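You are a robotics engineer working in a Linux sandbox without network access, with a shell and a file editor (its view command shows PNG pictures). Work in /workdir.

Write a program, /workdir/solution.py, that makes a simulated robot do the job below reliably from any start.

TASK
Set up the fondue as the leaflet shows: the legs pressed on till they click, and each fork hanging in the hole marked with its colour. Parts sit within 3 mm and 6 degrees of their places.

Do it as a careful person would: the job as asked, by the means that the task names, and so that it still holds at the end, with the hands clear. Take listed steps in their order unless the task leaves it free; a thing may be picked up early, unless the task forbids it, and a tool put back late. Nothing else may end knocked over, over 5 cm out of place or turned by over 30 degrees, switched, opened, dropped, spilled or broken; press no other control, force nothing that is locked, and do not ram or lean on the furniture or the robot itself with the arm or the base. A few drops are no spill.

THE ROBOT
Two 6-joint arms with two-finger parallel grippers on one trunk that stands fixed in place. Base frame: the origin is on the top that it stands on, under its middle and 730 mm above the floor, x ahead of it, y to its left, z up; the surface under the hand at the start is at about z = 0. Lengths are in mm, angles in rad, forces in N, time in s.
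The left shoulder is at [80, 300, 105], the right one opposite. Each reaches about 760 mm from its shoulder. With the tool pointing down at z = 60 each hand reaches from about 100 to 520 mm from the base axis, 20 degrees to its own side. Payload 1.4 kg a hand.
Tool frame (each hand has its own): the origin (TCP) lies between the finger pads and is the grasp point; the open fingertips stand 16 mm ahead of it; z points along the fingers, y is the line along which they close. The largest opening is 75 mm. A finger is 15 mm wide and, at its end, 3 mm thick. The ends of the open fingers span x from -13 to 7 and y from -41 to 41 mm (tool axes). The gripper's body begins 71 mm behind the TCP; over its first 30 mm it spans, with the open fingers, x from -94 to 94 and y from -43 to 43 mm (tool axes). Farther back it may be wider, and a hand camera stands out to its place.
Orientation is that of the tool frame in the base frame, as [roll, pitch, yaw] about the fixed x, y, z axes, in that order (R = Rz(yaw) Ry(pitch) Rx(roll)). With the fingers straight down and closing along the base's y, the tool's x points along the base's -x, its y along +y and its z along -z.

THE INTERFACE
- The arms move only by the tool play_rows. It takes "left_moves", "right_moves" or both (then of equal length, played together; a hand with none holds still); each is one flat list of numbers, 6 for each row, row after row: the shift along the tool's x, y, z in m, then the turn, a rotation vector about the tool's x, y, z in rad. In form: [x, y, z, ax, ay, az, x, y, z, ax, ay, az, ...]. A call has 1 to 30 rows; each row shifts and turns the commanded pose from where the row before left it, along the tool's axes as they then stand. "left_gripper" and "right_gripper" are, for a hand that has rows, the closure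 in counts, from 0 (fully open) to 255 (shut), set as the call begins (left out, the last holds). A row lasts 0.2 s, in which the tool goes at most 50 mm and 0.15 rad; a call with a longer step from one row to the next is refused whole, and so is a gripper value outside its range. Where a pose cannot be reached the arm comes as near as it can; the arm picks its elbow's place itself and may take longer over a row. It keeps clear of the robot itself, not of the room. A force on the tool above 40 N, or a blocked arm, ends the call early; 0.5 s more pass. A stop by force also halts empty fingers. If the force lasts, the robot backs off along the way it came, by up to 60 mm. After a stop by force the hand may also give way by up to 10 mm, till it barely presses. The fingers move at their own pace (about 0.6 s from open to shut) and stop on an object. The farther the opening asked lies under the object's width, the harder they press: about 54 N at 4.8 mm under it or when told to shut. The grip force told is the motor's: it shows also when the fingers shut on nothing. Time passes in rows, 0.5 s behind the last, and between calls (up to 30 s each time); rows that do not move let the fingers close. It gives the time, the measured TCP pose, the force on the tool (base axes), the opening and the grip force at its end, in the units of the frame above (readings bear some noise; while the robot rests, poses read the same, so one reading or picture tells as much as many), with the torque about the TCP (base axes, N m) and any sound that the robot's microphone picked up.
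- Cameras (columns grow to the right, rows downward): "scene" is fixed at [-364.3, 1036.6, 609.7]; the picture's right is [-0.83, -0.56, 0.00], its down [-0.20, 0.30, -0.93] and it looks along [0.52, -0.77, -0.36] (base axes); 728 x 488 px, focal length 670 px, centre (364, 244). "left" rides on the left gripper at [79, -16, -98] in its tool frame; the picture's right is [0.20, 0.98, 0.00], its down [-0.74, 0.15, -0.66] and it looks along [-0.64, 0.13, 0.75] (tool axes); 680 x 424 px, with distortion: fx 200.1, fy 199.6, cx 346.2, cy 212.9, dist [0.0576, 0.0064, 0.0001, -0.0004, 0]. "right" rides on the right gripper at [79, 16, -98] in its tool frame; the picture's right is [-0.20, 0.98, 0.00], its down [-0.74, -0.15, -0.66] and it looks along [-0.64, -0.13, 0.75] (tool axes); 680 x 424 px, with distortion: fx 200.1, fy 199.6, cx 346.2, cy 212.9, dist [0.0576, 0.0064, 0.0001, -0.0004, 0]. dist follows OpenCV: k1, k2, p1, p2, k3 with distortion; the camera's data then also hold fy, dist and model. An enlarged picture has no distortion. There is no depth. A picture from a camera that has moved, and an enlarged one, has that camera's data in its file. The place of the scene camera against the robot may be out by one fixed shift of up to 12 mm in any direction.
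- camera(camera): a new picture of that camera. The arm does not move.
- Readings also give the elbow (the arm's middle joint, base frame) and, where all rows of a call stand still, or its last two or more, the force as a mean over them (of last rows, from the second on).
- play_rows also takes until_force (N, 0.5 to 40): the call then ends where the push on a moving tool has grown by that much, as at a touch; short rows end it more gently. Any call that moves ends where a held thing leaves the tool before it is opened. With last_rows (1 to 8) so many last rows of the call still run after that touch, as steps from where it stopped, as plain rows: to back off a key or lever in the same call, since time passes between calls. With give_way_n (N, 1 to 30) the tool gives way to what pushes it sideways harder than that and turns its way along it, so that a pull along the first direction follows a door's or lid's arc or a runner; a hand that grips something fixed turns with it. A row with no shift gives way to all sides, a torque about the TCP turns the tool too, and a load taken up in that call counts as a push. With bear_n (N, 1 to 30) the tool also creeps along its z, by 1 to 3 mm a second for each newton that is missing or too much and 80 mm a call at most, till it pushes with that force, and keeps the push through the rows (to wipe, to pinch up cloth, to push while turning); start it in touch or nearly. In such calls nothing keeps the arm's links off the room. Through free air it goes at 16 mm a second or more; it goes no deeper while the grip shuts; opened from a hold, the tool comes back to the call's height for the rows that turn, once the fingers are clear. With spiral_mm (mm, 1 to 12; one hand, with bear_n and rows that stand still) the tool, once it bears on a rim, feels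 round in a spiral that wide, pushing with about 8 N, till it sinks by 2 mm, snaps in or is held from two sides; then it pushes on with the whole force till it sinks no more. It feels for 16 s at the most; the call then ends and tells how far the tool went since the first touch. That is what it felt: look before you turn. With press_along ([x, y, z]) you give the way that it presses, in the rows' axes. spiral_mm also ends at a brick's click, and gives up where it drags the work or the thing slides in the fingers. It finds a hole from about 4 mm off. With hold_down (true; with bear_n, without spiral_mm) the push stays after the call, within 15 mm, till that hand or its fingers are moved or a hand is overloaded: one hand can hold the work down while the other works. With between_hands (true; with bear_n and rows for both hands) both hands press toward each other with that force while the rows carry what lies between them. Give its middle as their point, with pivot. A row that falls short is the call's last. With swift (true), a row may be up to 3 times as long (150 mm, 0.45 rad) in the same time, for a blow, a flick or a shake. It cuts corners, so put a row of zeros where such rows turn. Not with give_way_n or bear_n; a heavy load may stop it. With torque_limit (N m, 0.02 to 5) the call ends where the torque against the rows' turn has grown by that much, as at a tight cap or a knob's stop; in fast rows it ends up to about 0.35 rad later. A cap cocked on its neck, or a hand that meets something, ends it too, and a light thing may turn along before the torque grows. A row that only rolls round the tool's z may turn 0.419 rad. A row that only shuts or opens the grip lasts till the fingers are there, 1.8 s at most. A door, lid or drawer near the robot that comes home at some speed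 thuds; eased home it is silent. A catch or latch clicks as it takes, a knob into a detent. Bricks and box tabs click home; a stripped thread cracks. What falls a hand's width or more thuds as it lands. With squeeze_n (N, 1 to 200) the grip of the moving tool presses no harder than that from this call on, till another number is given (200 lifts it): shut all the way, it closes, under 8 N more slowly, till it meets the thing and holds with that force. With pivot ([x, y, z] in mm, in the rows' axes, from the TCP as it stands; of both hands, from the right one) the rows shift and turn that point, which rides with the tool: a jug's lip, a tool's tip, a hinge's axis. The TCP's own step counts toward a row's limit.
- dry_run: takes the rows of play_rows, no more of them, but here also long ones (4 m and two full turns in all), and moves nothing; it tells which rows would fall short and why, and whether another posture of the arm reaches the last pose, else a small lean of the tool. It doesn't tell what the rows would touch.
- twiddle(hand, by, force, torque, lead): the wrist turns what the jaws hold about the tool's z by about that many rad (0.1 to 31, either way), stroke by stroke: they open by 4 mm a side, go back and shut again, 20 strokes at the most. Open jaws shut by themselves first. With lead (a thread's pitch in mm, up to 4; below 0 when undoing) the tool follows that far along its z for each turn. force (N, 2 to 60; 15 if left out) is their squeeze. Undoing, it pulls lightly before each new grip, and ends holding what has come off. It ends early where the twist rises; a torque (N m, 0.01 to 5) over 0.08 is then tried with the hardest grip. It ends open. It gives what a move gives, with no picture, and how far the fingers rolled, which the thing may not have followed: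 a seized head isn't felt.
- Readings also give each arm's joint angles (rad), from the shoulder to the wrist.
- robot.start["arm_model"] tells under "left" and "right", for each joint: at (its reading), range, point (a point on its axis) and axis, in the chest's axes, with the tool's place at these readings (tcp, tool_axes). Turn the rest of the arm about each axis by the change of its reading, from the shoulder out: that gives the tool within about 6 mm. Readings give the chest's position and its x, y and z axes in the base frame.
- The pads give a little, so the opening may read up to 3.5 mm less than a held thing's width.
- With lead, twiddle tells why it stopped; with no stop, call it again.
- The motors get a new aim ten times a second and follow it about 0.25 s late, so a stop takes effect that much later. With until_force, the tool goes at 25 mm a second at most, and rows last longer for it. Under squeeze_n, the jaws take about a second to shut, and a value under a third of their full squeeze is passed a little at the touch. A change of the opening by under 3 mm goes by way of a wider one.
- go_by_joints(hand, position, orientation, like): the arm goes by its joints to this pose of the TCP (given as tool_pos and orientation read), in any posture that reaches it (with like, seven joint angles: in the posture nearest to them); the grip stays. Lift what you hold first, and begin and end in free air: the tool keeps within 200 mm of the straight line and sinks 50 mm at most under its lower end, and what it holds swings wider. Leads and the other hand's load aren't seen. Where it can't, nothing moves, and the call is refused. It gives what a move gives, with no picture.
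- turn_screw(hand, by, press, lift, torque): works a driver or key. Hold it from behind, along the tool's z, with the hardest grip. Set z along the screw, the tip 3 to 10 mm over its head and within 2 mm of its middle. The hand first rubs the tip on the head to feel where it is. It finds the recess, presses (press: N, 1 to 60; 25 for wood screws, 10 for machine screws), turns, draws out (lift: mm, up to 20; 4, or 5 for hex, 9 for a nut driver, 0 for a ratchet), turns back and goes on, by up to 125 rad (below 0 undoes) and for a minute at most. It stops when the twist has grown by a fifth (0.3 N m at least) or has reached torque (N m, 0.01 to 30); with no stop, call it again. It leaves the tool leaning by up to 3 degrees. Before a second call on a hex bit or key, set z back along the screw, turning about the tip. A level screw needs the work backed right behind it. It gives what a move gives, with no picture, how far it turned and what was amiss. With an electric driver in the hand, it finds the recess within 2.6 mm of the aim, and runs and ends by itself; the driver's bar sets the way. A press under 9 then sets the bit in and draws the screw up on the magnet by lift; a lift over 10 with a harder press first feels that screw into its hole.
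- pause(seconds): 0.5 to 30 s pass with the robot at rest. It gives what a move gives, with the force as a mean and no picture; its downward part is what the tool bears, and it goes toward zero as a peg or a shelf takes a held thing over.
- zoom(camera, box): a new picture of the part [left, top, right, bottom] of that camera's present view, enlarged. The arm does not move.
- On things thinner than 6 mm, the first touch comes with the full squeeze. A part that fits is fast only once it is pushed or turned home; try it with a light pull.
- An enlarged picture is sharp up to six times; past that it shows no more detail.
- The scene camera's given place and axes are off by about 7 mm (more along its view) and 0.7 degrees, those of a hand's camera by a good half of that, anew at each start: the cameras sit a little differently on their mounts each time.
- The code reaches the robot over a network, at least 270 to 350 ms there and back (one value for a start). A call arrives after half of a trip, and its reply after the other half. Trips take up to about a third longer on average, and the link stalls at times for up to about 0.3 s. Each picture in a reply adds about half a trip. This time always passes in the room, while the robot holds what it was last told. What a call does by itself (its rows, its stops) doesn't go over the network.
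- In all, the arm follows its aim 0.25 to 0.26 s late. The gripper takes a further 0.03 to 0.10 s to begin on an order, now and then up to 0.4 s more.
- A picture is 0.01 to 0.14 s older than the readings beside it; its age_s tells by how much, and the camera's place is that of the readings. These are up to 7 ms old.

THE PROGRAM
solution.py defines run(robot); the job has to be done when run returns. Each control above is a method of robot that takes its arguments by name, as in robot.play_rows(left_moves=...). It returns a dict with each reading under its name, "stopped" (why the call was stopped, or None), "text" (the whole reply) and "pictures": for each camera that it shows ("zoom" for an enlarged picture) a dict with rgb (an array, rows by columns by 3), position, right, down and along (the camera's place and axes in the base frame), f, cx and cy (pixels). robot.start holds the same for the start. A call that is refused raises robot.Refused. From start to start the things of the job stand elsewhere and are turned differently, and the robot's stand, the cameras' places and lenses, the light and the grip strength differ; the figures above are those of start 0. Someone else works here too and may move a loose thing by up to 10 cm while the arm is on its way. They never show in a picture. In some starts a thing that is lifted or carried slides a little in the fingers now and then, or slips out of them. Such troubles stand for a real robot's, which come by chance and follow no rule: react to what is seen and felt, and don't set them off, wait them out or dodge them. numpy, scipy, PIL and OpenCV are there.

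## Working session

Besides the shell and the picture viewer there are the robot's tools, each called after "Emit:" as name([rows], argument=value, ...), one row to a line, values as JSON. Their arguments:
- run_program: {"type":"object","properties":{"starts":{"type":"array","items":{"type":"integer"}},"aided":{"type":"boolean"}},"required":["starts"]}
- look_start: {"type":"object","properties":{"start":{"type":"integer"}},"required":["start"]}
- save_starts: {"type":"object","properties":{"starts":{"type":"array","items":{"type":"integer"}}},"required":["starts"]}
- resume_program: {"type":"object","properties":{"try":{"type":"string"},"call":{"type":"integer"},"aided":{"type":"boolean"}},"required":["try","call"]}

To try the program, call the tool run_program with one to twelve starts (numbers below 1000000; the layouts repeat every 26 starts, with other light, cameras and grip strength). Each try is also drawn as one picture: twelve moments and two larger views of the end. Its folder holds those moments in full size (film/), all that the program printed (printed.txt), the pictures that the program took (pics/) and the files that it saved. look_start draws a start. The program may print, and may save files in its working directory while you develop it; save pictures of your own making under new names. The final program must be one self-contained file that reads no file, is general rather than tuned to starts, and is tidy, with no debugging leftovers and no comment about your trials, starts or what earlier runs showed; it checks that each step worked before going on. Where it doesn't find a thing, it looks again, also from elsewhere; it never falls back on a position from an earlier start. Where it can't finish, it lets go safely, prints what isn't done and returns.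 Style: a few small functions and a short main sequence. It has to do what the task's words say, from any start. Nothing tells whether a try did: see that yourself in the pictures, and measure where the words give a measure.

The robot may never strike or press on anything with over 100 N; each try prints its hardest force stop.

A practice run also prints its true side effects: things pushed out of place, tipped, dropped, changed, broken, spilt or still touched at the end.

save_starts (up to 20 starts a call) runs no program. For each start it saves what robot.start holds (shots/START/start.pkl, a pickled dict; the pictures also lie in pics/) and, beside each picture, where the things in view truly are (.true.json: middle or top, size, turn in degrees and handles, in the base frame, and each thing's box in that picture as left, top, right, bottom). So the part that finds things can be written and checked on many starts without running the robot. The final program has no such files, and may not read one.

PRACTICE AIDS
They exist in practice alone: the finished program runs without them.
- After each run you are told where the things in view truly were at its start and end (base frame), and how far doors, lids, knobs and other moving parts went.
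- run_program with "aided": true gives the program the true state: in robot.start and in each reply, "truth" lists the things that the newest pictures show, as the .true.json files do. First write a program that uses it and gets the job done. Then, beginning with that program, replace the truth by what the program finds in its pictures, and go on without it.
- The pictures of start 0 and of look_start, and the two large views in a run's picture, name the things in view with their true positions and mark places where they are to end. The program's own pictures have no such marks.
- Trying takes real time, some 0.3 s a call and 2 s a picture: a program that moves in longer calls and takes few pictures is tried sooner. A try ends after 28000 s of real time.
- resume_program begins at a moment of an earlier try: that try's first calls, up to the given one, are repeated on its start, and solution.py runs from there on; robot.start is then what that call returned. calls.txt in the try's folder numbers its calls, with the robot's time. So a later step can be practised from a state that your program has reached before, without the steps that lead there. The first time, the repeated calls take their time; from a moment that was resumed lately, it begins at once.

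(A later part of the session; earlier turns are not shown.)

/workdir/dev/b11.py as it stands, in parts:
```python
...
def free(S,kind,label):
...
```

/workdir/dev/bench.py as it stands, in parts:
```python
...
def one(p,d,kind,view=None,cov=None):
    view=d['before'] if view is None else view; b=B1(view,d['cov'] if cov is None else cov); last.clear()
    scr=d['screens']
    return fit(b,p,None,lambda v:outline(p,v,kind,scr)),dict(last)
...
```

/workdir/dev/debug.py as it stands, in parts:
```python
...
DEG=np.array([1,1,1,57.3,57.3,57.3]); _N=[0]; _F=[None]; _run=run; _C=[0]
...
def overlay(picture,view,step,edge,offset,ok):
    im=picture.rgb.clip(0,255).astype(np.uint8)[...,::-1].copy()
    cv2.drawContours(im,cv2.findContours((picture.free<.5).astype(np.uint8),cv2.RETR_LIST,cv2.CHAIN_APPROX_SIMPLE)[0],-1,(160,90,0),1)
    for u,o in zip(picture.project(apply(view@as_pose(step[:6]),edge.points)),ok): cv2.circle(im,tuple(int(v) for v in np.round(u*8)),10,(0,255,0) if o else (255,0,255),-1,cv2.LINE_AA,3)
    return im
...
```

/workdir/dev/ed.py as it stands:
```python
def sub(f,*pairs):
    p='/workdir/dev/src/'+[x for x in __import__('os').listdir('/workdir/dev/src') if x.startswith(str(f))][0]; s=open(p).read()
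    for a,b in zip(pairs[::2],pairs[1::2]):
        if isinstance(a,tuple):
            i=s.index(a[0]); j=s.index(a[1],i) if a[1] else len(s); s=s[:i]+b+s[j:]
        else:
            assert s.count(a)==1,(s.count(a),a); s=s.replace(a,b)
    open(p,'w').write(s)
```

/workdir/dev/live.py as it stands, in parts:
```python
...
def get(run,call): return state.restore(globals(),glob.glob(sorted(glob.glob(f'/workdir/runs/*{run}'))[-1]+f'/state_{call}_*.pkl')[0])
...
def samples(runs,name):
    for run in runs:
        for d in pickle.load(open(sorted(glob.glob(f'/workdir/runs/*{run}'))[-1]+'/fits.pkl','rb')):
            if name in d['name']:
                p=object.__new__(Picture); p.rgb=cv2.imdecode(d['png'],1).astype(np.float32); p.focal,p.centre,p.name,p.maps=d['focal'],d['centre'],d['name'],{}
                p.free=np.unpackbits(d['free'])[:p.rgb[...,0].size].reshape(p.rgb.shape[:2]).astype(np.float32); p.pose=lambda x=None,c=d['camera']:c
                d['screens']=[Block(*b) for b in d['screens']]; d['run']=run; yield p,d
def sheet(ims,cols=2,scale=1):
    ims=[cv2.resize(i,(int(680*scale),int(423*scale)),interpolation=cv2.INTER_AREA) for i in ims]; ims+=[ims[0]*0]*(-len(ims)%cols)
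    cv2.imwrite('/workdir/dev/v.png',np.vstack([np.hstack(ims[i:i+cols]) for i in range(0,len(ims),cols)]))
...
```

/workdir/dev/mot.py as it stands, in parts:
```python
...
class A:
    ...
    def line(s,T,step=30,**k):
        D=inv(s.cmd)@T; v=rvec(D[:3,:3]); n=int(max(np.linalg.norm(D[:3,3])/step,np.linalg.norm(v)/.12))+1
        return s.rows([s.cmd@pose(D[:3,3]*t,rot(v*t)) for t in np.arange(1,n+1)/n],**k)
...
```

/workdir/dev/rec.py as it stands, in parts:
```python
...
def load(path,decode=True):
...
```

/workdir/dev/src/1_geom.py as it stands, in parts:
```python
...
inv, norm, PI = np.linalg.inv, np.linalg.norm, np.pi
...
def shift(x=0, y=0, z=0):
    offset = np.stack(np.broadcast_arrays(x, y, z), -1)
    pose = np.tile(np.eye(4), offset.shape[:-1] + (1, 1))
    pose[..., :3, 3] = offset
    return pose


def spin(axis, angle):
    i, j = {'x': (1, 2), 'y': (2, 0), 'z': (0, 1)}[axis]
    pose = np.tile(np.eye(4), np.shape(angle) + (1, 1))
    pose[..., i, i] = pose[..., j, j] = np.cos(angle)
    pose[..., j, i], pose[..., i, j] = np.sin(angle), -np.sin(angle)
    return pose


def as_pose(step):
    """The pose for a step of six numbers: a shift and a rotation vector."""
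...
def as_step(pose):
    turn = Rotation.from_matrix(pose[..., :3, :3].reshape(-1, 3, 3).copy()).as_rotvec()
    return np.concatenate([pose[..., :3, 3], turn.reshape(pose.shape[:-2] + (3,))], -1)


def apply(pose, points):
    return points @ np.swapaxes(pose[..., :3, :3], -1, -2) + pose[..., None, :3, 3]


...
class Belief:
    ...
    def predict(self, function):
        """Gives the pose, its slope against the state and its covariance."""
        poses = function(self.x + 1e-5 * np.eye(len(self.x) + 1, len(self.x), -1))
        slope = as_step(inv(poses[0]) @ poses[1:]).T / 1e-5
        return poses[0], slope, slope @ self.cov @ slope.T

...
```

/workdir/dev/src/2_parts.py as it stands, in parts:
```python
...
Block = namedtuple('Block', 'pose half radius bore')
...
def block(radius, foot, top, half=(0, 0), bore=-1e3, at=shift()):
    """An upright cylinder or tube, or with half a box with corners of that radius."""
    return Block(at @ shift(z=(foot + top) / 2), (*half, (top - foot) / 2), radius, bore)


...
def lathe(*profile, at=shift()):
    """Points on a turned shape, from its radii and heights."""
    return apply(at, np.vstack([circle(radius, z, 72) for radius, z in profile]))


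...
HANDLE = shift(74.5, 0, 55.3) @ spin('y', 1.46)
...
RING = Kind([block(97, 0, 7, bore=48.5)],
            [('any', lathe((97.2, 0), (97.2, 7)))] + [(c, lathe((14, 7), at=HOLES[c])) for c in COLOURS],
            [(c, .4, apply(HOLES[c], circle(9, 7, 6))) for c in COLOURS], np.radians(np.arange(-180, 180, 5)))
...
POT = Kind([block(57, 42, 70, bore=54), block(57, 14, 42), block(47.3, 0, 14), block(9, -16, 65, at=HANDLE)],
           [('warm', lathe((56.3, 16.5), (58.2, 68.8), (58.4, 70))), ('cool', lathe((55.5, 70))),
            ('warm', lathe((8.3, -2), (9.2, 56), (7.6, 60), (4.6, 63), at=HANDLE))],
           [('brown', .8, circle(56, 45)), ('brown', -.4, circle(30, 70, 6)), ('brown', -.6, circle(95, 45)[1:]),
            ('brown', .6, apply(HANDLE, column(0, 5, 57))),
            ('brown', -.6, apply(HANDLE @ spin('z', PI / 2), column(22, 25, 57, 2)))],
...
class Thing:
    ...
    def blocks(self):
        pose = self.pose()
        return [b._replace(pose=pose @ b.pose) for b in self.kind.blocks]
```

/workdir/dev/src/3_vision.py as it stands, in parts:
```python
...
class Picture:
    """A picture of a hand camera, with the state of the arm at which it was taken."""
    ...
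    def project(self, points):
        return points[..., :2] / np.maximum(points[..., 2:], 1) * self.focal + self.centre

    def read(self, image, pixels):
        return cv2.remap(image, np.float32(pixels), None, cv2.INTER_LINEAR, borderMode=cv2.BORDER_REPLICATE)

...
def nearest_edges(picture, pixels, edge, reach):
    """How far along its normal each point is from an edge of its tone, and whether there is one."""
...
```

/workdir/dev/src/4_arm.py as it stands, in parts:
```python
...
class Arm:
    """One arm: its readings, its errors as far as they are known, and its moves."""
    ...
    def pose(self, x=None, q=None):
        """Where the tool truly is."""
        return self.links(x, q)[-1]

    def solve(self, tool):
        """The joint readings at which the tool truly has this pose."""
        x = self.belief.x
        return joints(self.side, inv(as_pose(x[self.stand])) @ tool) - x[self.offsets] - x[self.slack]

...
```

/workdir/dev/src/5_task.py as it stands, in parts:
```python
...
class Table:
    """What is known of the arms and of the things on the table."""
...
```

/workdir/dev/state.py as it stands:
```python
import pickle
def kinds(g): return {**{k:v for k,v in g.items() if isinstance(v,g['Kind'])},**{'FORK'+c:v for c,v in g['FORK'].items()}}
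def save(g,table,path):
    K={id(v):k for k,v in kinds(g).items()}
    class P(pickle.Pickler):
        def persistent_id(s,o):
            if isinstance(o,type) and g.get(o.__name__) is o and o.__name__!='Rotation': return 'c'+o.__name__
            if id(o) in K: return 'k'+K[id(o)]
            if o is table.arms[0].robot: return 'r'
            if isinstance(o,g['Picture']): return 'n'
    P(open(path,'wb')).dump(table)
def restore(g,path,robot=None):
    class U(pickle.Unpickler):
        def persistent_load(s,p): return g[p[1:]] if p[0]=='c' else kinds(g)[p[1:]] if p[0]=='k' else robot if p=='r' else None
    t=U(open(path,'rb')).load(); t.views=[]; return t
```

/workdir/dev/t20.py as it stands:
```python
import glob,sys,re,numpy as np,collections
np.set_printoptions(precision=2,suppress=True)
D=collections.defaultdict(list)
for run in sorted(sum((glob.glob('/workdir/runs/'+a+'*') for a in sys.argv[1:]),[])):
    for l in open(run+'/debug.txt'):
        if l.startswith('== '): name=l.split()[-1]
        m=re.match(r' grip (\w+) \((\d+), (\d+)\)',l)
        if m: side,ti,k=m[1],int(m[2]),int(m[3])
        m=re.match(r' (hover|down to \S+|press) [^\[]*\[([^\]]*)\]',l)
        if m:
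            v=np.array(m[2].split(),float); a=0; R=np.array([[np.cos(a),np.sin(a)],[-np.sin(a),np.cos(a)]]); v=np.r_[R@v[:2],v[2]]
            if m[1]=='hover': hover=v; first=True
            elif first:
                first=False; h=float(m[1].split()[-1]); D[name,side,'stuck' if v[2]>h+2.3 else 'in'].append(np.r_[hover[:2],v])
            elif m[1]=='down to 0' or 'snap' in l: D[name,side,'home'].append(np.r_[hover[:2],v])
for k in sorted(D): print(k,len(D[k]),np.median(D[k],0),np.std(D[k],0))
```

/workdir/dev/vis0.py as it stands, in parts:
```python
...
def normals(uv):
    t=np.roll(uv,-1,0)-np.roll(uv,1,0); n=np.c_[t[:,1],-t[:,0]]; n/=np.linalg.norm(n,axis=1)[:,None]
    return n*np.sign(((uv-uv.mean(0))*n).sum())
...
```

View /workdir/dev/v.png

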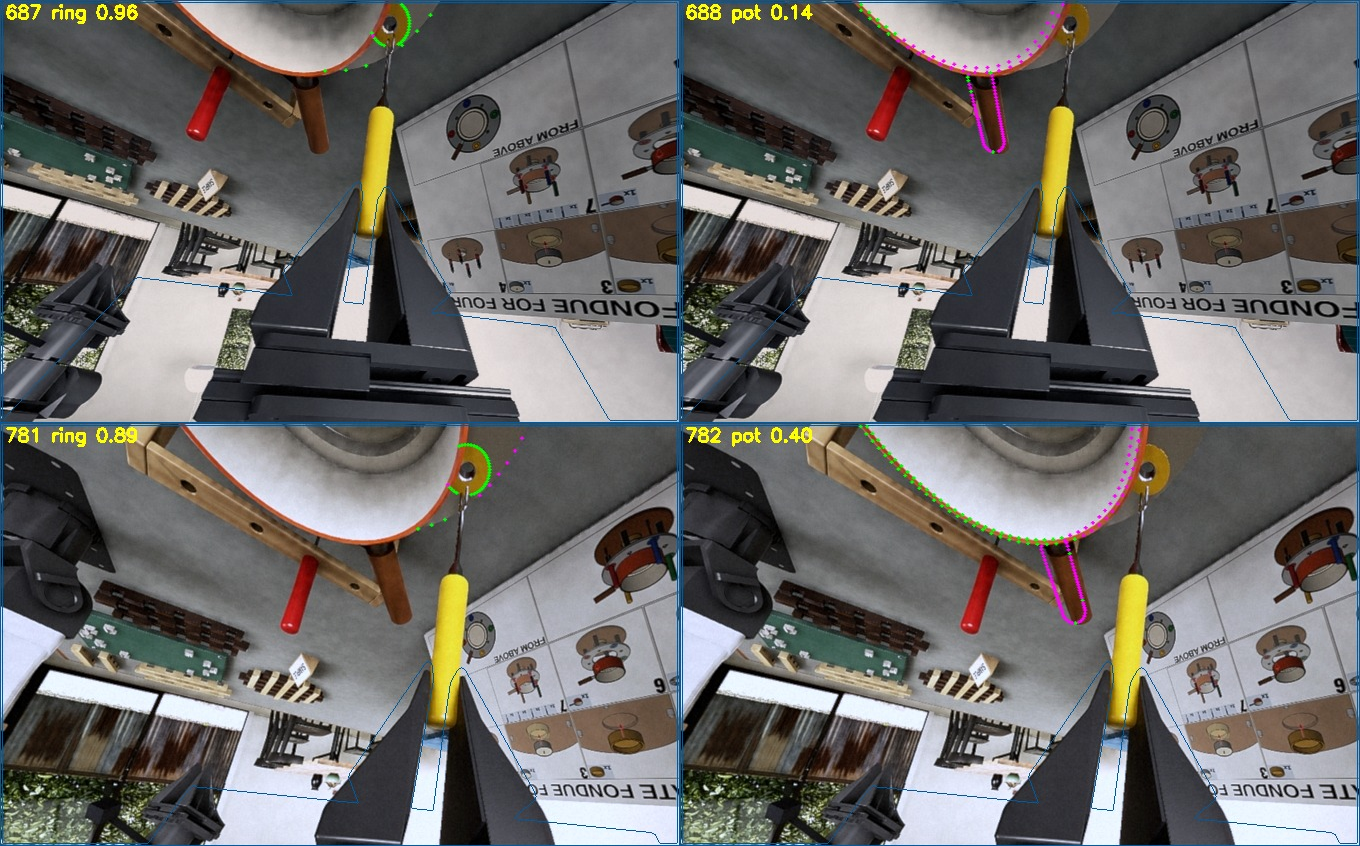

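```bash
cd /workdir/dev; grep -h -A1 '^== .* fork' ../runs/028*/debug.txt | grep -B1 ' grip' | grep -v '^--' | paste - - | sort | cut -c4-60 | awk '{print $1,$4,$5,$6,$8,$9}' | paste - - - - ; cat rec.py | head -40; cat > t26.py <<'E'
from live import *
np.set_printoptions(precision=2)
for run in ('028_start120','028_start112'):
  for f in sorted(glob.glob(f'../runs/{run}/state_*'),key=lambda f:int(f.split('_')[-2]))[8:]:
    t=get(run,f.split('_')[-2]); T={x.name:x for x in t.things}
    print(f[-14:],'pot',as_step(inv(T['ring'].pose()@shift(z=-7)@spin('z',-PI/4))@T['pot'].pose())*DEG,'ring',as_step(inv(T['board'].pose()@shift(z=86))@T['ring'].pose())*DEG,'cam',t.belief.x[t.arms[0].camera]*DEG)
E
python3 t26.py
```

```text
blue left (8, 44) 3.71 h138	blue left (8, 44) 3.73 h138	blue left (8, 44) 3.85 h138	blue left (8, 44) 4.15 h138
blue left (8, 44) 4.37 h138	blue left (8, 44) 4.39 h138	blue right (8, 11) 4.53 h138	blue right (8, 2) 4.00 h124
blue right (8, 4) 3.85 h138	blue right (8, 44) 4.12 h138	blue right (8, 5) 4.03 h138	blue right (8, 5) 4.22 h138
green left (8, 43) 4.21 h138	green left (8, 44) 3.67 h138	green left (8, 44) 3.77 h138	green left (8, 44) 3.92 h138
green left (8, 44) 4.23 h138	green left (8, 44) 5.46 h124	green left (8, 45) 4.98 h124	green left (9, 45) 5.71 h124
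green right (8, 1) 4.30 h138	green right (8, 3) 5.46 h138	green right (8, 43) 5.07 h138	green right (9, 3) 6.78 h138
red right (7, 5) 2.96 h124	red right (7, 6) 3.10 h124	red right (8, 1) 3.67 h138	red right (8, 44) 4.49 h138
red right (8, 6) 2.89 h138	red right (8, 7) 2.86 h138	red right (8, 7) 3.08 h138	red right (8, 8) 3.12 h138
red right (8, 8) 3.23 h138	yellow left (8, 4) 2.81 h138	yellow left (8, 40) 3.94 h138	yellow left (8, 40) 3.95 h138
yellow left (8, 40) 4.12 h138	yellow left (8, 40) 4.14 h138	yellow left (8, 40) 4.23 h138	yellow left (8, 40) 4.31 h138
yellow left (8, 40) 4.51 h138	yellow left (8, 41) 4.22 h138	yellow left (8, 41) 4.38 h138	yellow left (8, 43) 1.01 h138
yellow left (8, 47) 4.99 h138	yellow left (8, 9) 2.86 h138	yellow left (9, 41) -2.19 h138	yellow right (8, 42) 3.90 h138
yellow right (8, 44) 5.67 h138	yellow right (8, 8) 4.35 h138		
import pickle,cv2,numpy as np
class Rec:
    """Logs each call and reply for study afterwards."""
    def __init__(s,robot,path='log.pkl'):
        s._r=robot; s.Refused=robot.Refused; s.start=robot.start; s._f=open(path,'wb'); s._put('start',{},robot.start)
    def _put(s,n,k,r):
        r=dict(r); r['pictures']={c:dict(p,rgb=cv2.imencode('.png',p['rgb'])[1]) for c,p in r.get('pictures',{}).items()}
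        pickle.dump((n,k,r),s._f); s._f.flush()
    def __getattr__(s,n):
        def f(**k):
            r=getattr(s._r,n)(**k); s._put(n,k,r); return r
        return f
def load(path,decode=True):
    out=[]; f=open(path,'rb')
    while True:
        try: n,k,r=pickle.load(f)
        except EOFError: return out
        if decode:
            for p in r['pictures'].values(): p['rgb']=cv2.imdecode(p['rgb'],1)
        out.append((n,k,r))
e_547_1005.pkl pot [-1.65  0.04  2.82  0.07  0.17  0.17] ring [-0.95  0.17 -0.49 -0.02 -0.11  0.11] cam [ 2.74  5.3  10.37 -0.38  0.14 -0.27]
e_596_1106.pkl pot [-1.87 -0.26  2.55  0.58 -0.4  -0.09] ring [-0.65  0.32 -0.41  0.05 -0.23 -0.14] cam [ 2.78  5.28 10.39 -0.38  0.12 -0.27]
e_645_1207.pkl pot [-1.76 -0.02  2.28  0.57 -0.43  0.02] ring [-0.67  0.29 -0.42  0.04 -0.23 -0.15] cam [ 2.73  5.3  10.39 -0.36  0.14 -0.28]
te_517_929.pkl pot [ 0.06 -0.09  2.28  0.49  0.03  0.18] ring [-1.02  0.26 -0.27  0.07 -0.19  0.32] cam [ 0.5  -2.12  4.09  0.08  0.14  0.14]
e_572_1049.pkl pot [ 0.1  -0.05  2.2   0.53  0.09  0.2 ] ring [-1.03  0.36 -0.33  0.18 -0.17  0.24] cam [ 0.46 -2.13  4.09  0.07  0.15  0.12]
e_647_1200.pkl pot [ 0.41  2.07  0.91  1.12 -0.17 -0.28] ring [-1.01  0.36 -0.3   0.18 -0.2   0.22] cam [ 0.44 -2.12  4.07  0.07  0.16  0.12]
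```

```bash
cd /workdir/dev; cat > b13.py <<'E'
from b11 import *
S=[]
for run in R:
    prev=None; last_cam=[]
    for p,d in samples([run],''):
        if d['name']=='ring' and not d['held'] and d['ok']>60: prev=d
        if d['name']=='pot' and prev and not d['held'] and d['n']-prev['n']<3 and norm(inv(prev['view'])[:3,3]-inv(d['view'])[:3,3]@spin('z',PI/4)[:3,:3])<25 and all(norm(d['camera']-c)>25 for c in last_cam):
            last_cam.append(d['camera']); S.append((p,prev,d))
S=S[:40]; print(len(S))
W=np.diag(np.square([3,3,3,.02,.02,.03]))
rings=[one(p,a,RING,a['view'],W)[1].get('view') for p,a,d in S]
zs=np.arange(-14,80,.2); us=np.arange(40,70,.2)
for k in (1,1.006,1.012,1.018):
    kind=POT._replace(outlines=[(t,pts*[k,k,1] if i<2 else pts) for i,(t,pts) in enumerate(POT.outlines)]); out=[]; ims=[]
    for (p,a,d),rv in zip(S,rings):
        if rv is None: continue
        seat=rv@shift(z=-7)@spin('z',-PI/4)
        ok,r=one(p,d,kind,d['view'],np.diag(np.square([3,3,3,.005,.005,.03])))
        if ok>0:
            pic,view,step,edge,off,good=r['a']; ims.append(overlay(*r['a']))
            out.append(np.r_[as_step(inv(seat)@r['view'])*DEG,step[6],100*np.mean(np.where(good,np.minimum((off-step[6])**2,1),1)),[np.median(off[good&(edge.line==i)]) for i in range(3)]])
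    print(k,len(out),np.round(np.nanmedian(out,0),2).tolist(),np.round(np.nanstd(out,0),1).tolist()[:6])
    if k==1.012: sheet(ims[::len(ims)//4][:4])
E
python3 b13.py 2>&1 | grep -v -i 'warn\|ret = \|_methods'
```

```text
  print(k,len(out),np.round(np.nanmedian(out,0),2).tolist(),np.round(np.nanstd(out,0),1).tolist()[:6])
  var = nanvar(a, axis=axis, dtype=dtype, out=out, ddof=ddof,
5
1 5 [-3.41, 0.06, 2.92, 0.64, -0.72, 0.2, -0.05, 44.33, -0.08, -0.03, nan] [0.9, 1.3, 0.4, 0.2, 0.1, 0.9]
1.006 5 [-2.8, 0.41, 2.35, 0.57, -0.67, 0.15, -0.13, 42.83, -0.2, -0.16, nan] [0.9, 1.3, 0.3, 0.1, 0.2, 0.9]
1.012 5 [-2.23, 0.75, 1.74, 0.49, -0.56, 0.37, -0.19, 43.7, -0.26, -0.21, nan] [0.9, 1.3, 0.3, 0.1, 0.2, 0.9]
1.018 5 [-1.8, 1.22, 1.26, 0.51, -0.46, 0.29, -0.27, 45.22, -0.33, -0.32, nan] [1.0, 1.3, 0.3, 0.1, 0.2, 0.8]
```

View /workdir/dev/v.png

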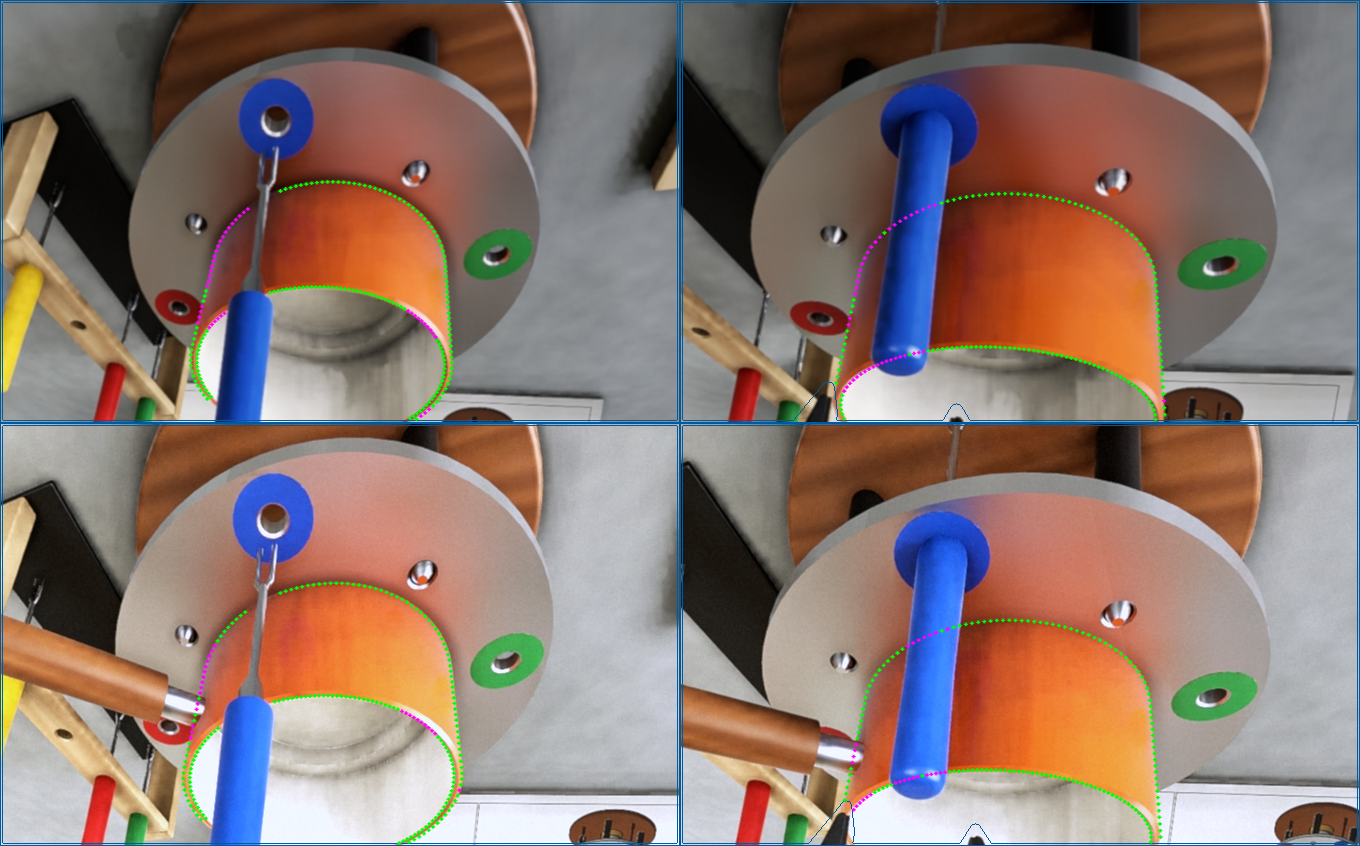

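```bash
cd /workdir/dev; cat > b13.py <<'E'
from b11 import *
from scipy.optimize import least_squares
S=[]
for run in R:
    prev=None; last_cam=[]
    if '82' in run: continue
    for p,d in samples([run],''):
        if d['name']=='ring' and not d['held'] and d['ok']>50: prev=d
        if d['name']=='pot' and prev and not d['held'] and len(d['png'])==len(prev['png']) and all(norm(d['camera']-c)>25 for c in last_cam):
            last_cam.append(d['camera']); S.append((p,prev,d))
S=S[:60]; print(len(S))
W=np.diag(np.square([3,3,3,.02,.02,.03]))
rings=[one(p,a,RING,a['view'],W)[1].get('view') for p,a,d in S]
def kind(v): return POT._replace(outlines=[('warm',lathe((v[0],v[1]),(v[2],v[3]))),('cool',lathe((v[4],v[3]))),POT.outlines[2]])
v=np.array([57.,17,59.,71,56.3])
for it in range(7):
    A=[];B=[];out=[]
    for (p,a,d),rv in zip(S,rings):
        seat=rv@shift(z=-7)@spin('z',-PI/4)
        ok,r=one(p,d,kind(v),seat,np.diag(np.square([2,2,2 if it<3 else .7,.004,.004,.03])))
        if ok<=0: continue
        pic,view,step,edge,off,good=r['a']; out.append(np.r_[step*np.r_[DEG,1],good.mean()]); V=view@as_pose(step[:6])
        off,found=nearest_edges(p,p.project(apply(V,edge.points)),edge,2); g=found&(edge.line<2); P=edge.points[g]; n=edge.normals[g]; L=edge.line[g]
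        pr=lambda V,P:(p.project(apply(V,P))*n).sum(1)
        rad=P*[1,1,0]/norm(P[:,:2],axis=1)[:,None]; t=((P[:,2]-v[1])/(v[3]-v[1]))[:,None]; o=(L==0)[:,None]; Z=np.array([0,0,1.])
        Js=np.array([(pr(V,P+1e-3*D)-pr(V,P))/1e-3 for D in (rad*(1-t),Z*(1-t),rad*t*o,Z*t,rad*~o)]).T
        Jp=np.array([(pr(V@as_pose(e*1e-5),P)-pr(V,P))/1e-5 for e in np.eye(6)]).T
        y=off[g]+Jp@step[:6]; C=inv(np.diag((1+off[g]**2)**2*3)+Jp@np.diag(np.square([.7,.7,.3,.003,.003,.001]))@Jp.T)
        A.append(Js.T@C@Js);B.append(Js.T@C@y)
    print(np.round(v,2).tolist(),len(out),np.round(np.median(out,0),2).tolist(),np.round(np.std(out,0),2).tolist()[:3]); v=v+np.linalg.solve(sum(A),sum(B))
E
python3 b13.py 2>&1 | grep -v -i 'warn\|ret = \|_methods'
```

```text
4
[57.0, 17.0, 59.0, 71.0, 56.3] 4 [-0.89, 1.81, -0.2, 0.16, -0.25, -0.05, 0.29, 0.73] [1.0, 1.59, 0.55]
[57.15, 16.14, 59.49, 70.33, 56.85] 4 [-0.67, 2.32, 0.08, 0.19, -0.06, -0.08, 0.09, 0.79] [1.07, 1.58, 0.5]
[57.22, 16.15, 59.61, 70.31, 57.0] 4 [-0.6, 2.41, -0.04, 0.17, -0.0, -0.18, 0.01, 0.82] [0.98, 1.59, 0.47]
[57.24, 16.2, 59.66, 70.29, 57.04] 4 [-0.72, 2.36, -0.02, 0.16, 0.02, -0.19, -0.07, 0.83] [0.79, 1.59, 0.27]
[57.26, 16.27, 59.67, 70.25, 57.04] 4 [-0.79, 2.28, 0.04, 0.15, 0.02, -0.23, -0.07, 0.82] [0.77, 1.59, 0.27]
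[57.29, 16.32, 59.7, 70.24, 57.04] 4 [-0.82, 2.25, 0.06, 0.14, 0.03, -0.22, -0.08, 0.81] [0.77, 1.59, 0.27]
[57.3, 16.34, 59.71, 70.23, 57.04] 4 [-0.83, 2.21, 0.08, 0.14, 0.03, -0.2, -0.09, 0.82] [0.76, 1.58, 0.27]
```

```bash
cd /workdir/dev; cat harvest.py | head -22; python3 - <<'E'
import pickle,glob,collections
for f in sorted(glob.glob('../runs/02[67]*/fits.pkl')):
    D=pickle.load(open(f,'rb')); print(f[8:20],len(D),D[-1]['n'],D[-1]['name'],len(glob.glob(f[:-4]+'/*')))
E
df -h /workdir | tail -1
```

```text
"""harvest RUN...: replays tries and stores every close fit (picture, predicted view, covariance, result, screens)."""
import sys,os,glob,tempfile,pickle,cv2,numpy as np; sys.path.insert(0,'/workdir/dev')
from rec import load
for run in sys.argv[1:]:
    r=sorted(glob.glob('/workdir/runs/*'+run))[-1]; L=load(r+'/log.pkl'); it=iter(L[1:]); out=[]
    class Fake:
        start=L[0][2]; Refused=KeyError
        def __getattr__(s,n):
            def f(**k):
                m,_,rep=next(it); assert m==n,(m,n); return rep
            return f
    g={'__name__':'x'}; os.chdir(tempfile.mkdtemp()); exec(open(r+'/solution.py').read(),g); old=g['Table'].observe
    def observe(t,p,thing,*a,**k):
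        f=lambda x: np.linalg.inv(p.pose(x))@thing.pose(x); v0,_,cov=t.belief.predict(f); ok=old(t,p,thing,*a,**k)
        if p not in t.views and ok is not None:
            out.append(dict(n=g['_N'][0],name=thing.name,png=cv2.imencode('.png',p.rgb.clip(0,255).round().astype(np.uint8))[1],free=np.packbits(p.free>0),focal=p.focal,centre=p.centre,before=v0,cov=cov,view=f(t.belief.x),camera=p.pose(),ok=ok,held=p.arm.held is thing,screens=[tuple(b) for b in t.blocks([thing])]))
        return ok
    g['Table'].observe=observe; g['run'](Fake()); pickle.dump(out,open(r+'/fits.pkl','wb')); os.chdir('/workdir/dev'); print(run,len(out))
026_start53/ 119 119 pot 176
026_start57/ 161 161 red fork 161
026_start59/ 158 158 ring 158
026_start60/ 123 123 blue fork 168
026_start61/ 105 105 ring 178
026_start62/ 69 69 leg 81
026_start63/ 143 143 yellow fork 172
026_start64/ 172 172 red fork 172
026_start66/ 178 178 ring 198
026_start75/ 72 72 leg 165
027_start100 571 483 ring 1086
027_start102 812 626 ring 773
027_start103 654 518 blue fork 945
027_start82/ 1156 741 green fork 742
027_start91/ 784 629 pot 1237
027_start93/ 743 590 leg 1193
027_start94/ 604 547 ring 922
027_start95/ 883 637 ring 1447
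027_start96/ 591 485 ring 694
027_start97/ 254 241 leg 933
027_start98/ 1113 759 blue fork 759
027_start99/ 649 539 pot 909
/dev/vda        252G   19G   63G  24% /
```

```bash
cd /workdir/dev; cat >> debug.py <<'E'
_observe,_picture=Table.observe,Arm.picture
def _obs(t,p,thing):
    import pickle
    f=lambda x: inv(p.pose(x))@thing.pose(x); v0,_,cov=t.belief.predict(f); ok=_observe(t,p,thing)
    if p not in t.views and ok and _R[0]:
        with open('fits.log','ab') as o: pickle.dump(dict(n=_N[0],name=thing.name,call=p.call,white=p.arm.white,free=cv2.imencode('.png',p.free.astype(np.uint8))[1],focal=p.focal,centre=p.centre,before=v0,cov=cov,view=f(t.belief.x),camera=p.pose(),ok=ok,held=p.arm.held is thing,screens=[tuple(b) for b in t.blocks([thing])]),o)
    return ok
def _pic(arm,*a):
    p=_picture(arm,*a); p.call=_C[0]; return p
Table.observe,Arm.picture=_obs,_pic
E
cat >> live.py <<'E'
_old=samples
def samples(runs,name):
    from rec import load
    for run in runs:
        r=sorted(glob.glob(f'/workdir/runs/*{run}'))[-1]
        if not os.path.exists(r+'/fits.log'): yield from _old([run],name); continue
        L=load(r+'/log.pkl',False); f=open(r+'/fits.log','rb')
        while f.peek(1):
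            d=pickle.load(f)
            if name in d['name']:
                p=object.__new__(Picture); p.rgb=cv2.imdecode(L[d['call']][2]['pictures']['zoom']['rgb'],1).astype(np.float32)/d['white']; p.focal,p.centre,p.name=d['focal'],d['centre'],d['name']
                p.free=cv2.imdecode(d['free'],0).astype(np.float32); p.pose=lambda x=None,c=d['camera']:c
                d['screens']=[Block(*b) for b in d['screens']]; d['run']=run; yield p,d
E
python3 - <<'E'
s=open('b13.py').read()
a,b=s.index('S=[]'),s.index('W=np.diag')
open('b13.py','w').write(s[:a]+'''S=[]
from rec import load
for r in sorted(glob.glob('../runs/028*')):
    L=load(r+'/log.pkl',False)
    for f in sorted(glob.glob(r+'/state_*'),key=lambda f:int(f.split('_')[-2]))[8:11]:
        c=int(f.split('_')[-2]); t=get(r[8:],c); T={x.name:x for x in t.things}; n,k,rep=L[c-2]
        if n!='zoom': continue
        shot=dict(rep['pictures']['zoom']); shot['rgb']=cv2.imdecode(shot['rgb'],1); p=Picture(t.arms[k['camera']=='right'],shot); p.name='x'
        S.append((p,*[dict(view=inv(p.pose())@T[x].pose(),screens=t.blocks([T[x]])) for x in ('ring','pot')]))
print(len(S))
'''+s[b:].replace("W=np.diag(np.square([3,3,3,.02,.02,.03]))","W=np.diag(np.square([1,1,1,.004,.004,.01]))").replace("        seat=rv@","        if rv is None: continue\n        seat=rv@"))
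E
python3 b13.py 2>&1 | grep -v -i 'warn\|ret = \|_methods'
```

```text
36
[57.0, 17.0, 59.0, 71.0, 56.3] 36 [-0.41, 0.78, -0.03, 0.08, 0.05, 0.25, 0.08, 0.81] [0.83, 0.69, 0.57]
[56.96, 16.73, 59.24, 70.83, 56.47] 36 [-0.41, 1.03, 0.06, 0.07, 0.05, 0.23, 0.04, 0.84] [0.81, 0.64, 0.48]
[56.88, 16.63, 59.36, 70.8, 56.54] 36 [-0.47, 1.09, 0.03, 0.06, 0.08, 0.22, 0.01, 0.85] [0.8, 0.63, 0.46]
[56.81, 16.54, 59.43, 70.79, 56.56] 36 [-0.52, 1.12, 0.02, 0.06, 0.1, 0.25, 0.02, 0.85] [0.71, 0.57, 0.31]
[56.75, 16.47, 59.47, 70.77, 56.56] 36 [-0.54, 1.1, 0.03, 0.07, 0.12, 0.22, 0.03, 0.85] [0.71, 0.58, 0.3]
[56.7, 16.41, 59.48, 70.77, 56.56] 36 [-0.54, 1.1, 0.03, 0.07, 0.11, 0.22, 0.03, 0.86] [0.71, 0.58, 0.3]
[56.65, 16.36, 59.5, 70.77, 56.57] 36 [-0.54, 1.1, 0.04, 0.07, 0.12, 0.25, 0.03, 0.86] [0.72, 0.57, 0.3]
```

```bash
cd /workdir/dev; cat > e.py <<'E'
from ed import sub
sub(2,"HANDLE = shift(74.5, 0, 55.3)","HANDLE = shift(75.8, 0, 55.8)",
"block(57, 42, 70, bore=54), block(57, 14, 42)","block(58.5, 42, 70.5, bore=55), block(57, 14, 42)",
"lathe((56.3, 16.5), (58.2, 68.8), (58.4, 70))), ('cool', lathe((55.5, 70)))","lathe((56.7, 16.4), (59.5, 70.7))), ('cool', lathe((56.5, 70.7)))",
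"lathe((8.3, -2), (9.2, 56), (7.6, 60), (4.6, 63), at=HANDLE)","lathe((8.4, -2), (9.4, 57), (7.7, 61), (4.7, 64), at=HANDLE)")
sub(6,"for way in (-55.5, 55.5)","for way in (-57, 57)")
E
python3 e.py; python3 t20.py 028; show(){ grep -v 'route\|sees\|fit.*OK' ../runs/028_start$1/debug.txt | grep -B$3 -A$4 -m1 "$2" | cut -c1-130; echo; }; show 110 'in the way' 9 0; show 112 'in the way' 9 0; show 104 'in the way' 8 0; show 120 'cannot get' 14 14; show 108 'it is not where' 3 8;  show 112 'it is not where' 3 8
```

```text
('cup', 'left', 'in') 9 [ 0.1  0.1  0.8 -0.2  0.3] [0.35 0.49 0.74 0.44 0.11]
('cup', 'right', 'in') 3 [-0.6 -0.3  0.5  0.2  0.3] [0.31 0.66 0.74 0.5  0.25]
('fork', 'left', 'home') 34 [ 0.    0.05  0.8  -0.1   0.8 ] [0.76 0.72 1.05 0.64 1.52]
('fork', 'left', 'in') 26 [-0.15  0.05  0.05  0.25 64.2 ] [0.73 0.71 1.07 0.79 0.69]
('fork', 'left', 'stuck') 52 [ 0.5   0.2   3.1   1.15 73.65] [0.71 0.66 1.53 1.35 1.59]
('fork', 'right', 'home') 24 [-0.05 -0.05  1.1   0.65  0.75] [0.72 0.6  0.9  0.59 0.97]
('fork', 'right', 'in') 23 [-0.1  0.   0.1  0.1 64.5] [0.71 0.61 1.48 0.89 1.44]
('fork', 'right', 'stuck') 10 [ 0.2   0.1   4.3   1.   71.65] [0.66 0.54 0.77 0.77 0.49]
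('leg', 'left', 'home') 41 [-0.1  0.  -0.4 -0.2 -1.3] [0.51 0.4  0.64 0.64 0.6 ]
('leg', 'left', 'in') 41 [-0.1  0.   0.2 -0.1  5.8] [0.51 0.4  0.53 0.58 0.69]
('leg', 'left', 'stuck') 4 [ 0.55 -0.2   1.1   0.3  10.35] [0.31 0.67 2.81 1.36 0.54]
('leg', 'right', 'home') 7 [-0.1  0.2  0.1 -0.3 -1. ] [0.53 0.83 0.9  1.01 1.71]
('leg', 'right', 'in') 8 [-0.25 -0.05  0.8   0.55  6.05] [0.53 0.79 1.25 0.34 0.92]
('light', 'left', 'in') 2 [-0.45 -0.7   1.4  -0.5   3.45] [0.05 0.3  0.2  0.7  0.75]
('light', 'right', 'in') 9 [ 0.1 -0.1  0.5  0.5  4.4] [0.51 0.55 0.78 0.7  0.44]
('light', 'right', 'stuck') 1 [0.7 0.1 0.1 0.8 6.8] [0. 0. 0. 0. 0.]
('pot', 'left', 'home') 2 [-0.4  -0.05 -1.1   0.1   1.7 ] [0.6  0.25 0.4  0.1  0.5 ]
('pot', 'left', 'in') 2 [-0.4  -0.05 -1.65  0.6   7.35] [0.6  0.25 0.45 0.5  0.35]
('pot', 'right', 'home') 14 [-0.25 -0.25 -0.15  0.2   1.6 ] [1.75 1.   0.57 0.52 0.56]
('pot', 'right', 'in') 14 [-0.25 -0.25 -0.6  -0.1   7.8 ] [1.75 1.   0.44 0.6  4.08]
('ring', 'left', 'home') 11 [ 0.   0.  -0.2 -0.1  0.2] [0.5  0.55 0.39 0.51 1.59]
('ring', 'left', 'in') 11 [0.  0.  0.  0.  5.3] [0.5  0.55 0.45 0.63 0.77]
('ring', 'right', 'home') 2 [ 0.8   0.35 -0.4   0.25  0.2 ] [0.2  0.55 0.1  0.25 0.1 ]
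('ring', 'right', 'in') 2 [ 0.8   0.35 -0.2  -0.2   4.8 ] [0.2  0.55 0.2  0.8  0.4 ]
  settle [ 0.3 -2.9  5.1  0.4 -0.6 -0.1] bias [ 1.3  2.5 -7.  -0.7  0.5  0.1] F [-0.1  1.4 -0.2]
   !! c131 left hand out of reach, approached as far as the arm can row 1 (row 1: the arm would meet the robot's body; short by 9.
  SHORT True None
  settle [ 0.1 -3.1  4.4  0.4 -0.7 -0.2] bias [ 1.   4.  -5.3  0.7  0.4 -0.5] F [ 0.3 -2.3  1.6]
   !! c133 left hand out of reach, approached as far as the arm can row 1 (row 1: the arm would meet the robot's body; short by 8.
  SHORT True None
  settle [-0.3 -2.6  4.1  0.2 -0.6 -0.1] bias [ 1.2  5.2 -3.2  1.   1.3 -0.5] F [0.6 1.  0.7]
   !! c135 left hand out of reach, approached as far as the arm can row 1 (row 1: the arm would meet the robot's body; short by 4.
  SHORT True None
TROUBLE something is in the way

#### job 0 call 57 t 123.3
== cup
 grip right (6, 5) cost 3.11 h28
  settle [ 3.6 -0.3  0.4  0.7 -0.5 -0.3] bias [ 0.3 -0.3  0.7  2.7 -6.8  2.1] F [ 0.9 -0.9 -0.8]
  settle [ 1.2  0.   0.3  0.4 -0.4 -0.4] bias [-0.4  0.4  0.5  4.  -8.9  3.6] F [ 2.1 -0.1  1. ]
  settle [ 1.8  0.7  6.6  0.2 -0.6 -0.2] bias [ -0.7   5.5   9.2  -9.8 -10.3   4.4] F [-2.9 -2.7  4.6]
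  settle [ 2.   0.5  6.5  0.2 -0.7 -0.1] bias [ -0.5  13.2  15.  -20.3 -11.4   5.3] F [-2.  -1.1  7.1]
  settle [ 1.6  1.   6.4  0.2 -0.7 -0.1] bias [ -0.9  20.7  20.7 -30.5 -12.6   5.4] F [ 0.2 -0.3 10.3]
  settle [ 1.9  0.6  6.3  0.2 -1.   0.3] bias [ -0.5  31.7  23.4 -36.2 -13.7   4.3] F [-1.   0.3 12.4]
TROUBLE something is in the way

  settle [ 0.1  0.1  1.3 -0.1 -0.3  0. ] bias [-1.   2.5 -3.8 -2.3  3.4  2.5] F [-2.6 -4.8 -5. ]
 hover [ 0.3  0.9 76.4  0.2 -0.2  0.3]
  settle [-0.4 -0.1 -1.3  0.1  0.2 -0.1] bias [-1.3  2.2 -4.7 -2.4  3.2  2.4] F [-1.4 -3.2 -4.1]
 hover [-0.7  0.  73.8 -0.2  0.1  0.5]
  settle [ 0.  -0.1 -3.   0.1  0.4 -0.1] bias [-1.2  2.  -7.9 -1.3  3.2  2.3] F [-1.3 -2.  -3. ]
  settle [-0.5 -1.  -0.2  0.1  0.2 -0.1] bias [-1.4  2.5 -8.4 -2.2  2.9  2.3] F [-0.9 -2.5 -1. ]
  settle [-0.8 -0.6 -1.3 -0.   0.2 -0. ] bias [ -1.6   4.3 -15.8  -0.4   3.2   2.1] F [-1.3 -3.3 -3.8]
  settle [ 0.2  1.7  2.9 -0.4 -0.6  0.1] bias [ -1.6   4.1 -12.6   0.2   4.1   2.2] F [-0.7 -0.9 -0.9]
TROUBLE something is in the way

== pot
 grip right (4, 46) cost 7.67 h66
  settle [-1.  -0.6 -2.6 -0.5  0.2  0.1] bias [-2.3 -1.4 -1.4 -1.4  0.4 -2.2] F [-7.  -1.  -3.1]
  settle [-0.3 -1.3 -0.5 -0.2 -0.   0. ] bias [-1.2 -1.4 -2.1 -1.4  0.7 -1.3] F [-2.8 -1.4 -0.8]
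 at grasp [ 0.8  1.4  0.4 -0.3 -0.  -0. ]
 opening 6.2
  settle [ -0.5  -4.8 -11.5   2.1  -1.6   0.4] bias [ -0.8 -12.3  -5.7 -13.2  -3.3  -1.1] F [ 0.6 -0.6 -3.7]
  settle [-0.2 -2.9 -8.8  1.7 -1.1  0.6] bias [ -0.4 -22.5  -6.9 -23.   -4.8  -2.1] F [-2.1 -4.9 -7.2]
  settle [ 0.4 -1.1 -1.8  0.5 -0.3  0.2] bias [  0.1 -24.2  -6.  -25.8  -5.1  -2.4] F [-0.5 -0.8 -5.3]
   fit 464 c426 pot BAD n264 s0.18 u0 [0. 0. 0. 0. 0. 0. 0.] 2.7px/mm
   fit 465 c426 pot BAD n237 s0.36 u5 [-0.1  0.3  5.3 -0.3  0.2  0.2 -0.2] 2.7px/mm
 hover [-6.6  3.4 23.8  0.5  6.7  5. ]
   !! c428 right hand out of reach, approached as far as the arm can row 1 (row 1: joint 6 at its end (1 is at the shoulder); shor
  SHORT False None
TROUBLE the arm cannot get there
== pot
TROUBLE a pose is out of reach
== pot
TROUBLE a pose is out of reach
== pot
TROUBLE a pose is out of reach
== pot
  settle [ 8.7  3.4  0.   2.4 -1.3 -0.3] bias [ -0.9 -19.2 -11.9  18.6  -3.6  -1.8] F [-6.  -0.4 -5.7]
  settle [ 2.   0.4  3.9  0.8 -0.5 -0.3] bias [ -0.6 -17.2  -9.5  19.1  -2.8   0.5] F [-7.3 -1.3 -6.3]
  settle [ 1.2  1.2 -0.   0.2 -0.3  0. ] bias [ -0.9 -17.2  -9.2  20.5  -1.6   0.1] F [ 0.1  0.  -2.8]
  settle [ 1.1 -0.7  0.3  0.2 -0.2 -0.1] bias [ -0.1 -16.7  -9.3  21.8  -1.1   1.4] F [-1.4  1.2 -3.5]
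 down to 25 [ 0.3 -0.9 22.8 -0.2 -0.2 -0.1] F [ 1.   0.8 -3.8]
 down to 13 [-0.  -1.1 12.6 -0.3 -0.1 -0.2] F [-1.1  0.2 -3. ]
 down to 0 [-0.1 -0.2  2.7 -0.3 -0.1 -0. ] F [ 6.2  0.8 -0.7]

== pot
 grip right (7, 31) cost 10.51 h66
   fit 466 c400 pot BAD n343 s0.00 u0 [0. 0. 0. 0. 0. 0. 0.] 2.5px/mm
TROUBLE it is not where it was
== pot
candidate [ 508 -264    0] 0.86
spot pot [ 508. -264.    0.] 85 ++
 grip right (7, 32) cost 10.02 h66
  settle [-0.1  0.9 -1.6  0.1  0.1 -0.2] bias [-1.2 -1.4 -1.9 -1.2 -0.7  3.2] F [-4.9 -1.5 -1.6]
  settle [-0.8 -0.4 -2.1  0.2  0.3 -0. ] bias [-1.  -2.  -3.1 -1.  -0.4  3.2] F [6.2 2.  0.4]
 at grasp [ 1.8 -0.3  2.1  0.2  0.3 -0. ]
 opening 5.4

== pot
 grip right (7, 9) cost 2.80 h66
   fit 543 c457 pot BAD n331 s0.04 u0 [0. 0. 0. 0. 0. 0. 0.] 2.7px/mm
TROUBLE it is not where it was
== pot
candidate [ 292 -200    0] 1.06
spot pot [ 292. -200.    0.] 15 ++
 grip right (7, 9) cost 2.87 h66
  settle [-3.   1.  -1.2 -0.7 -0.2  0.3] bias [-0.9  0.2 -0.8  2.3 -6.8  2.7] F [-0.6 -0.1 -0.8]
  settle [-2.1  0.5  0.1 -0.6 -0.1  0.2] bias [-0.9 -0.1 -0.4 -2.1 -5.2  2.6] F [-4.2 -1.4 -2.3]
  settle [ 0.1  0.3 -0.9 -0.2 -0.1  0.1] bias [-0.7 -1.3 -0.2 -1.9 -4.3  2.5] F [-1.2  0.4 -0.1]
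 at grasp [-0.5  0.2  0.6 -0.3 -0.2  0.1]
```

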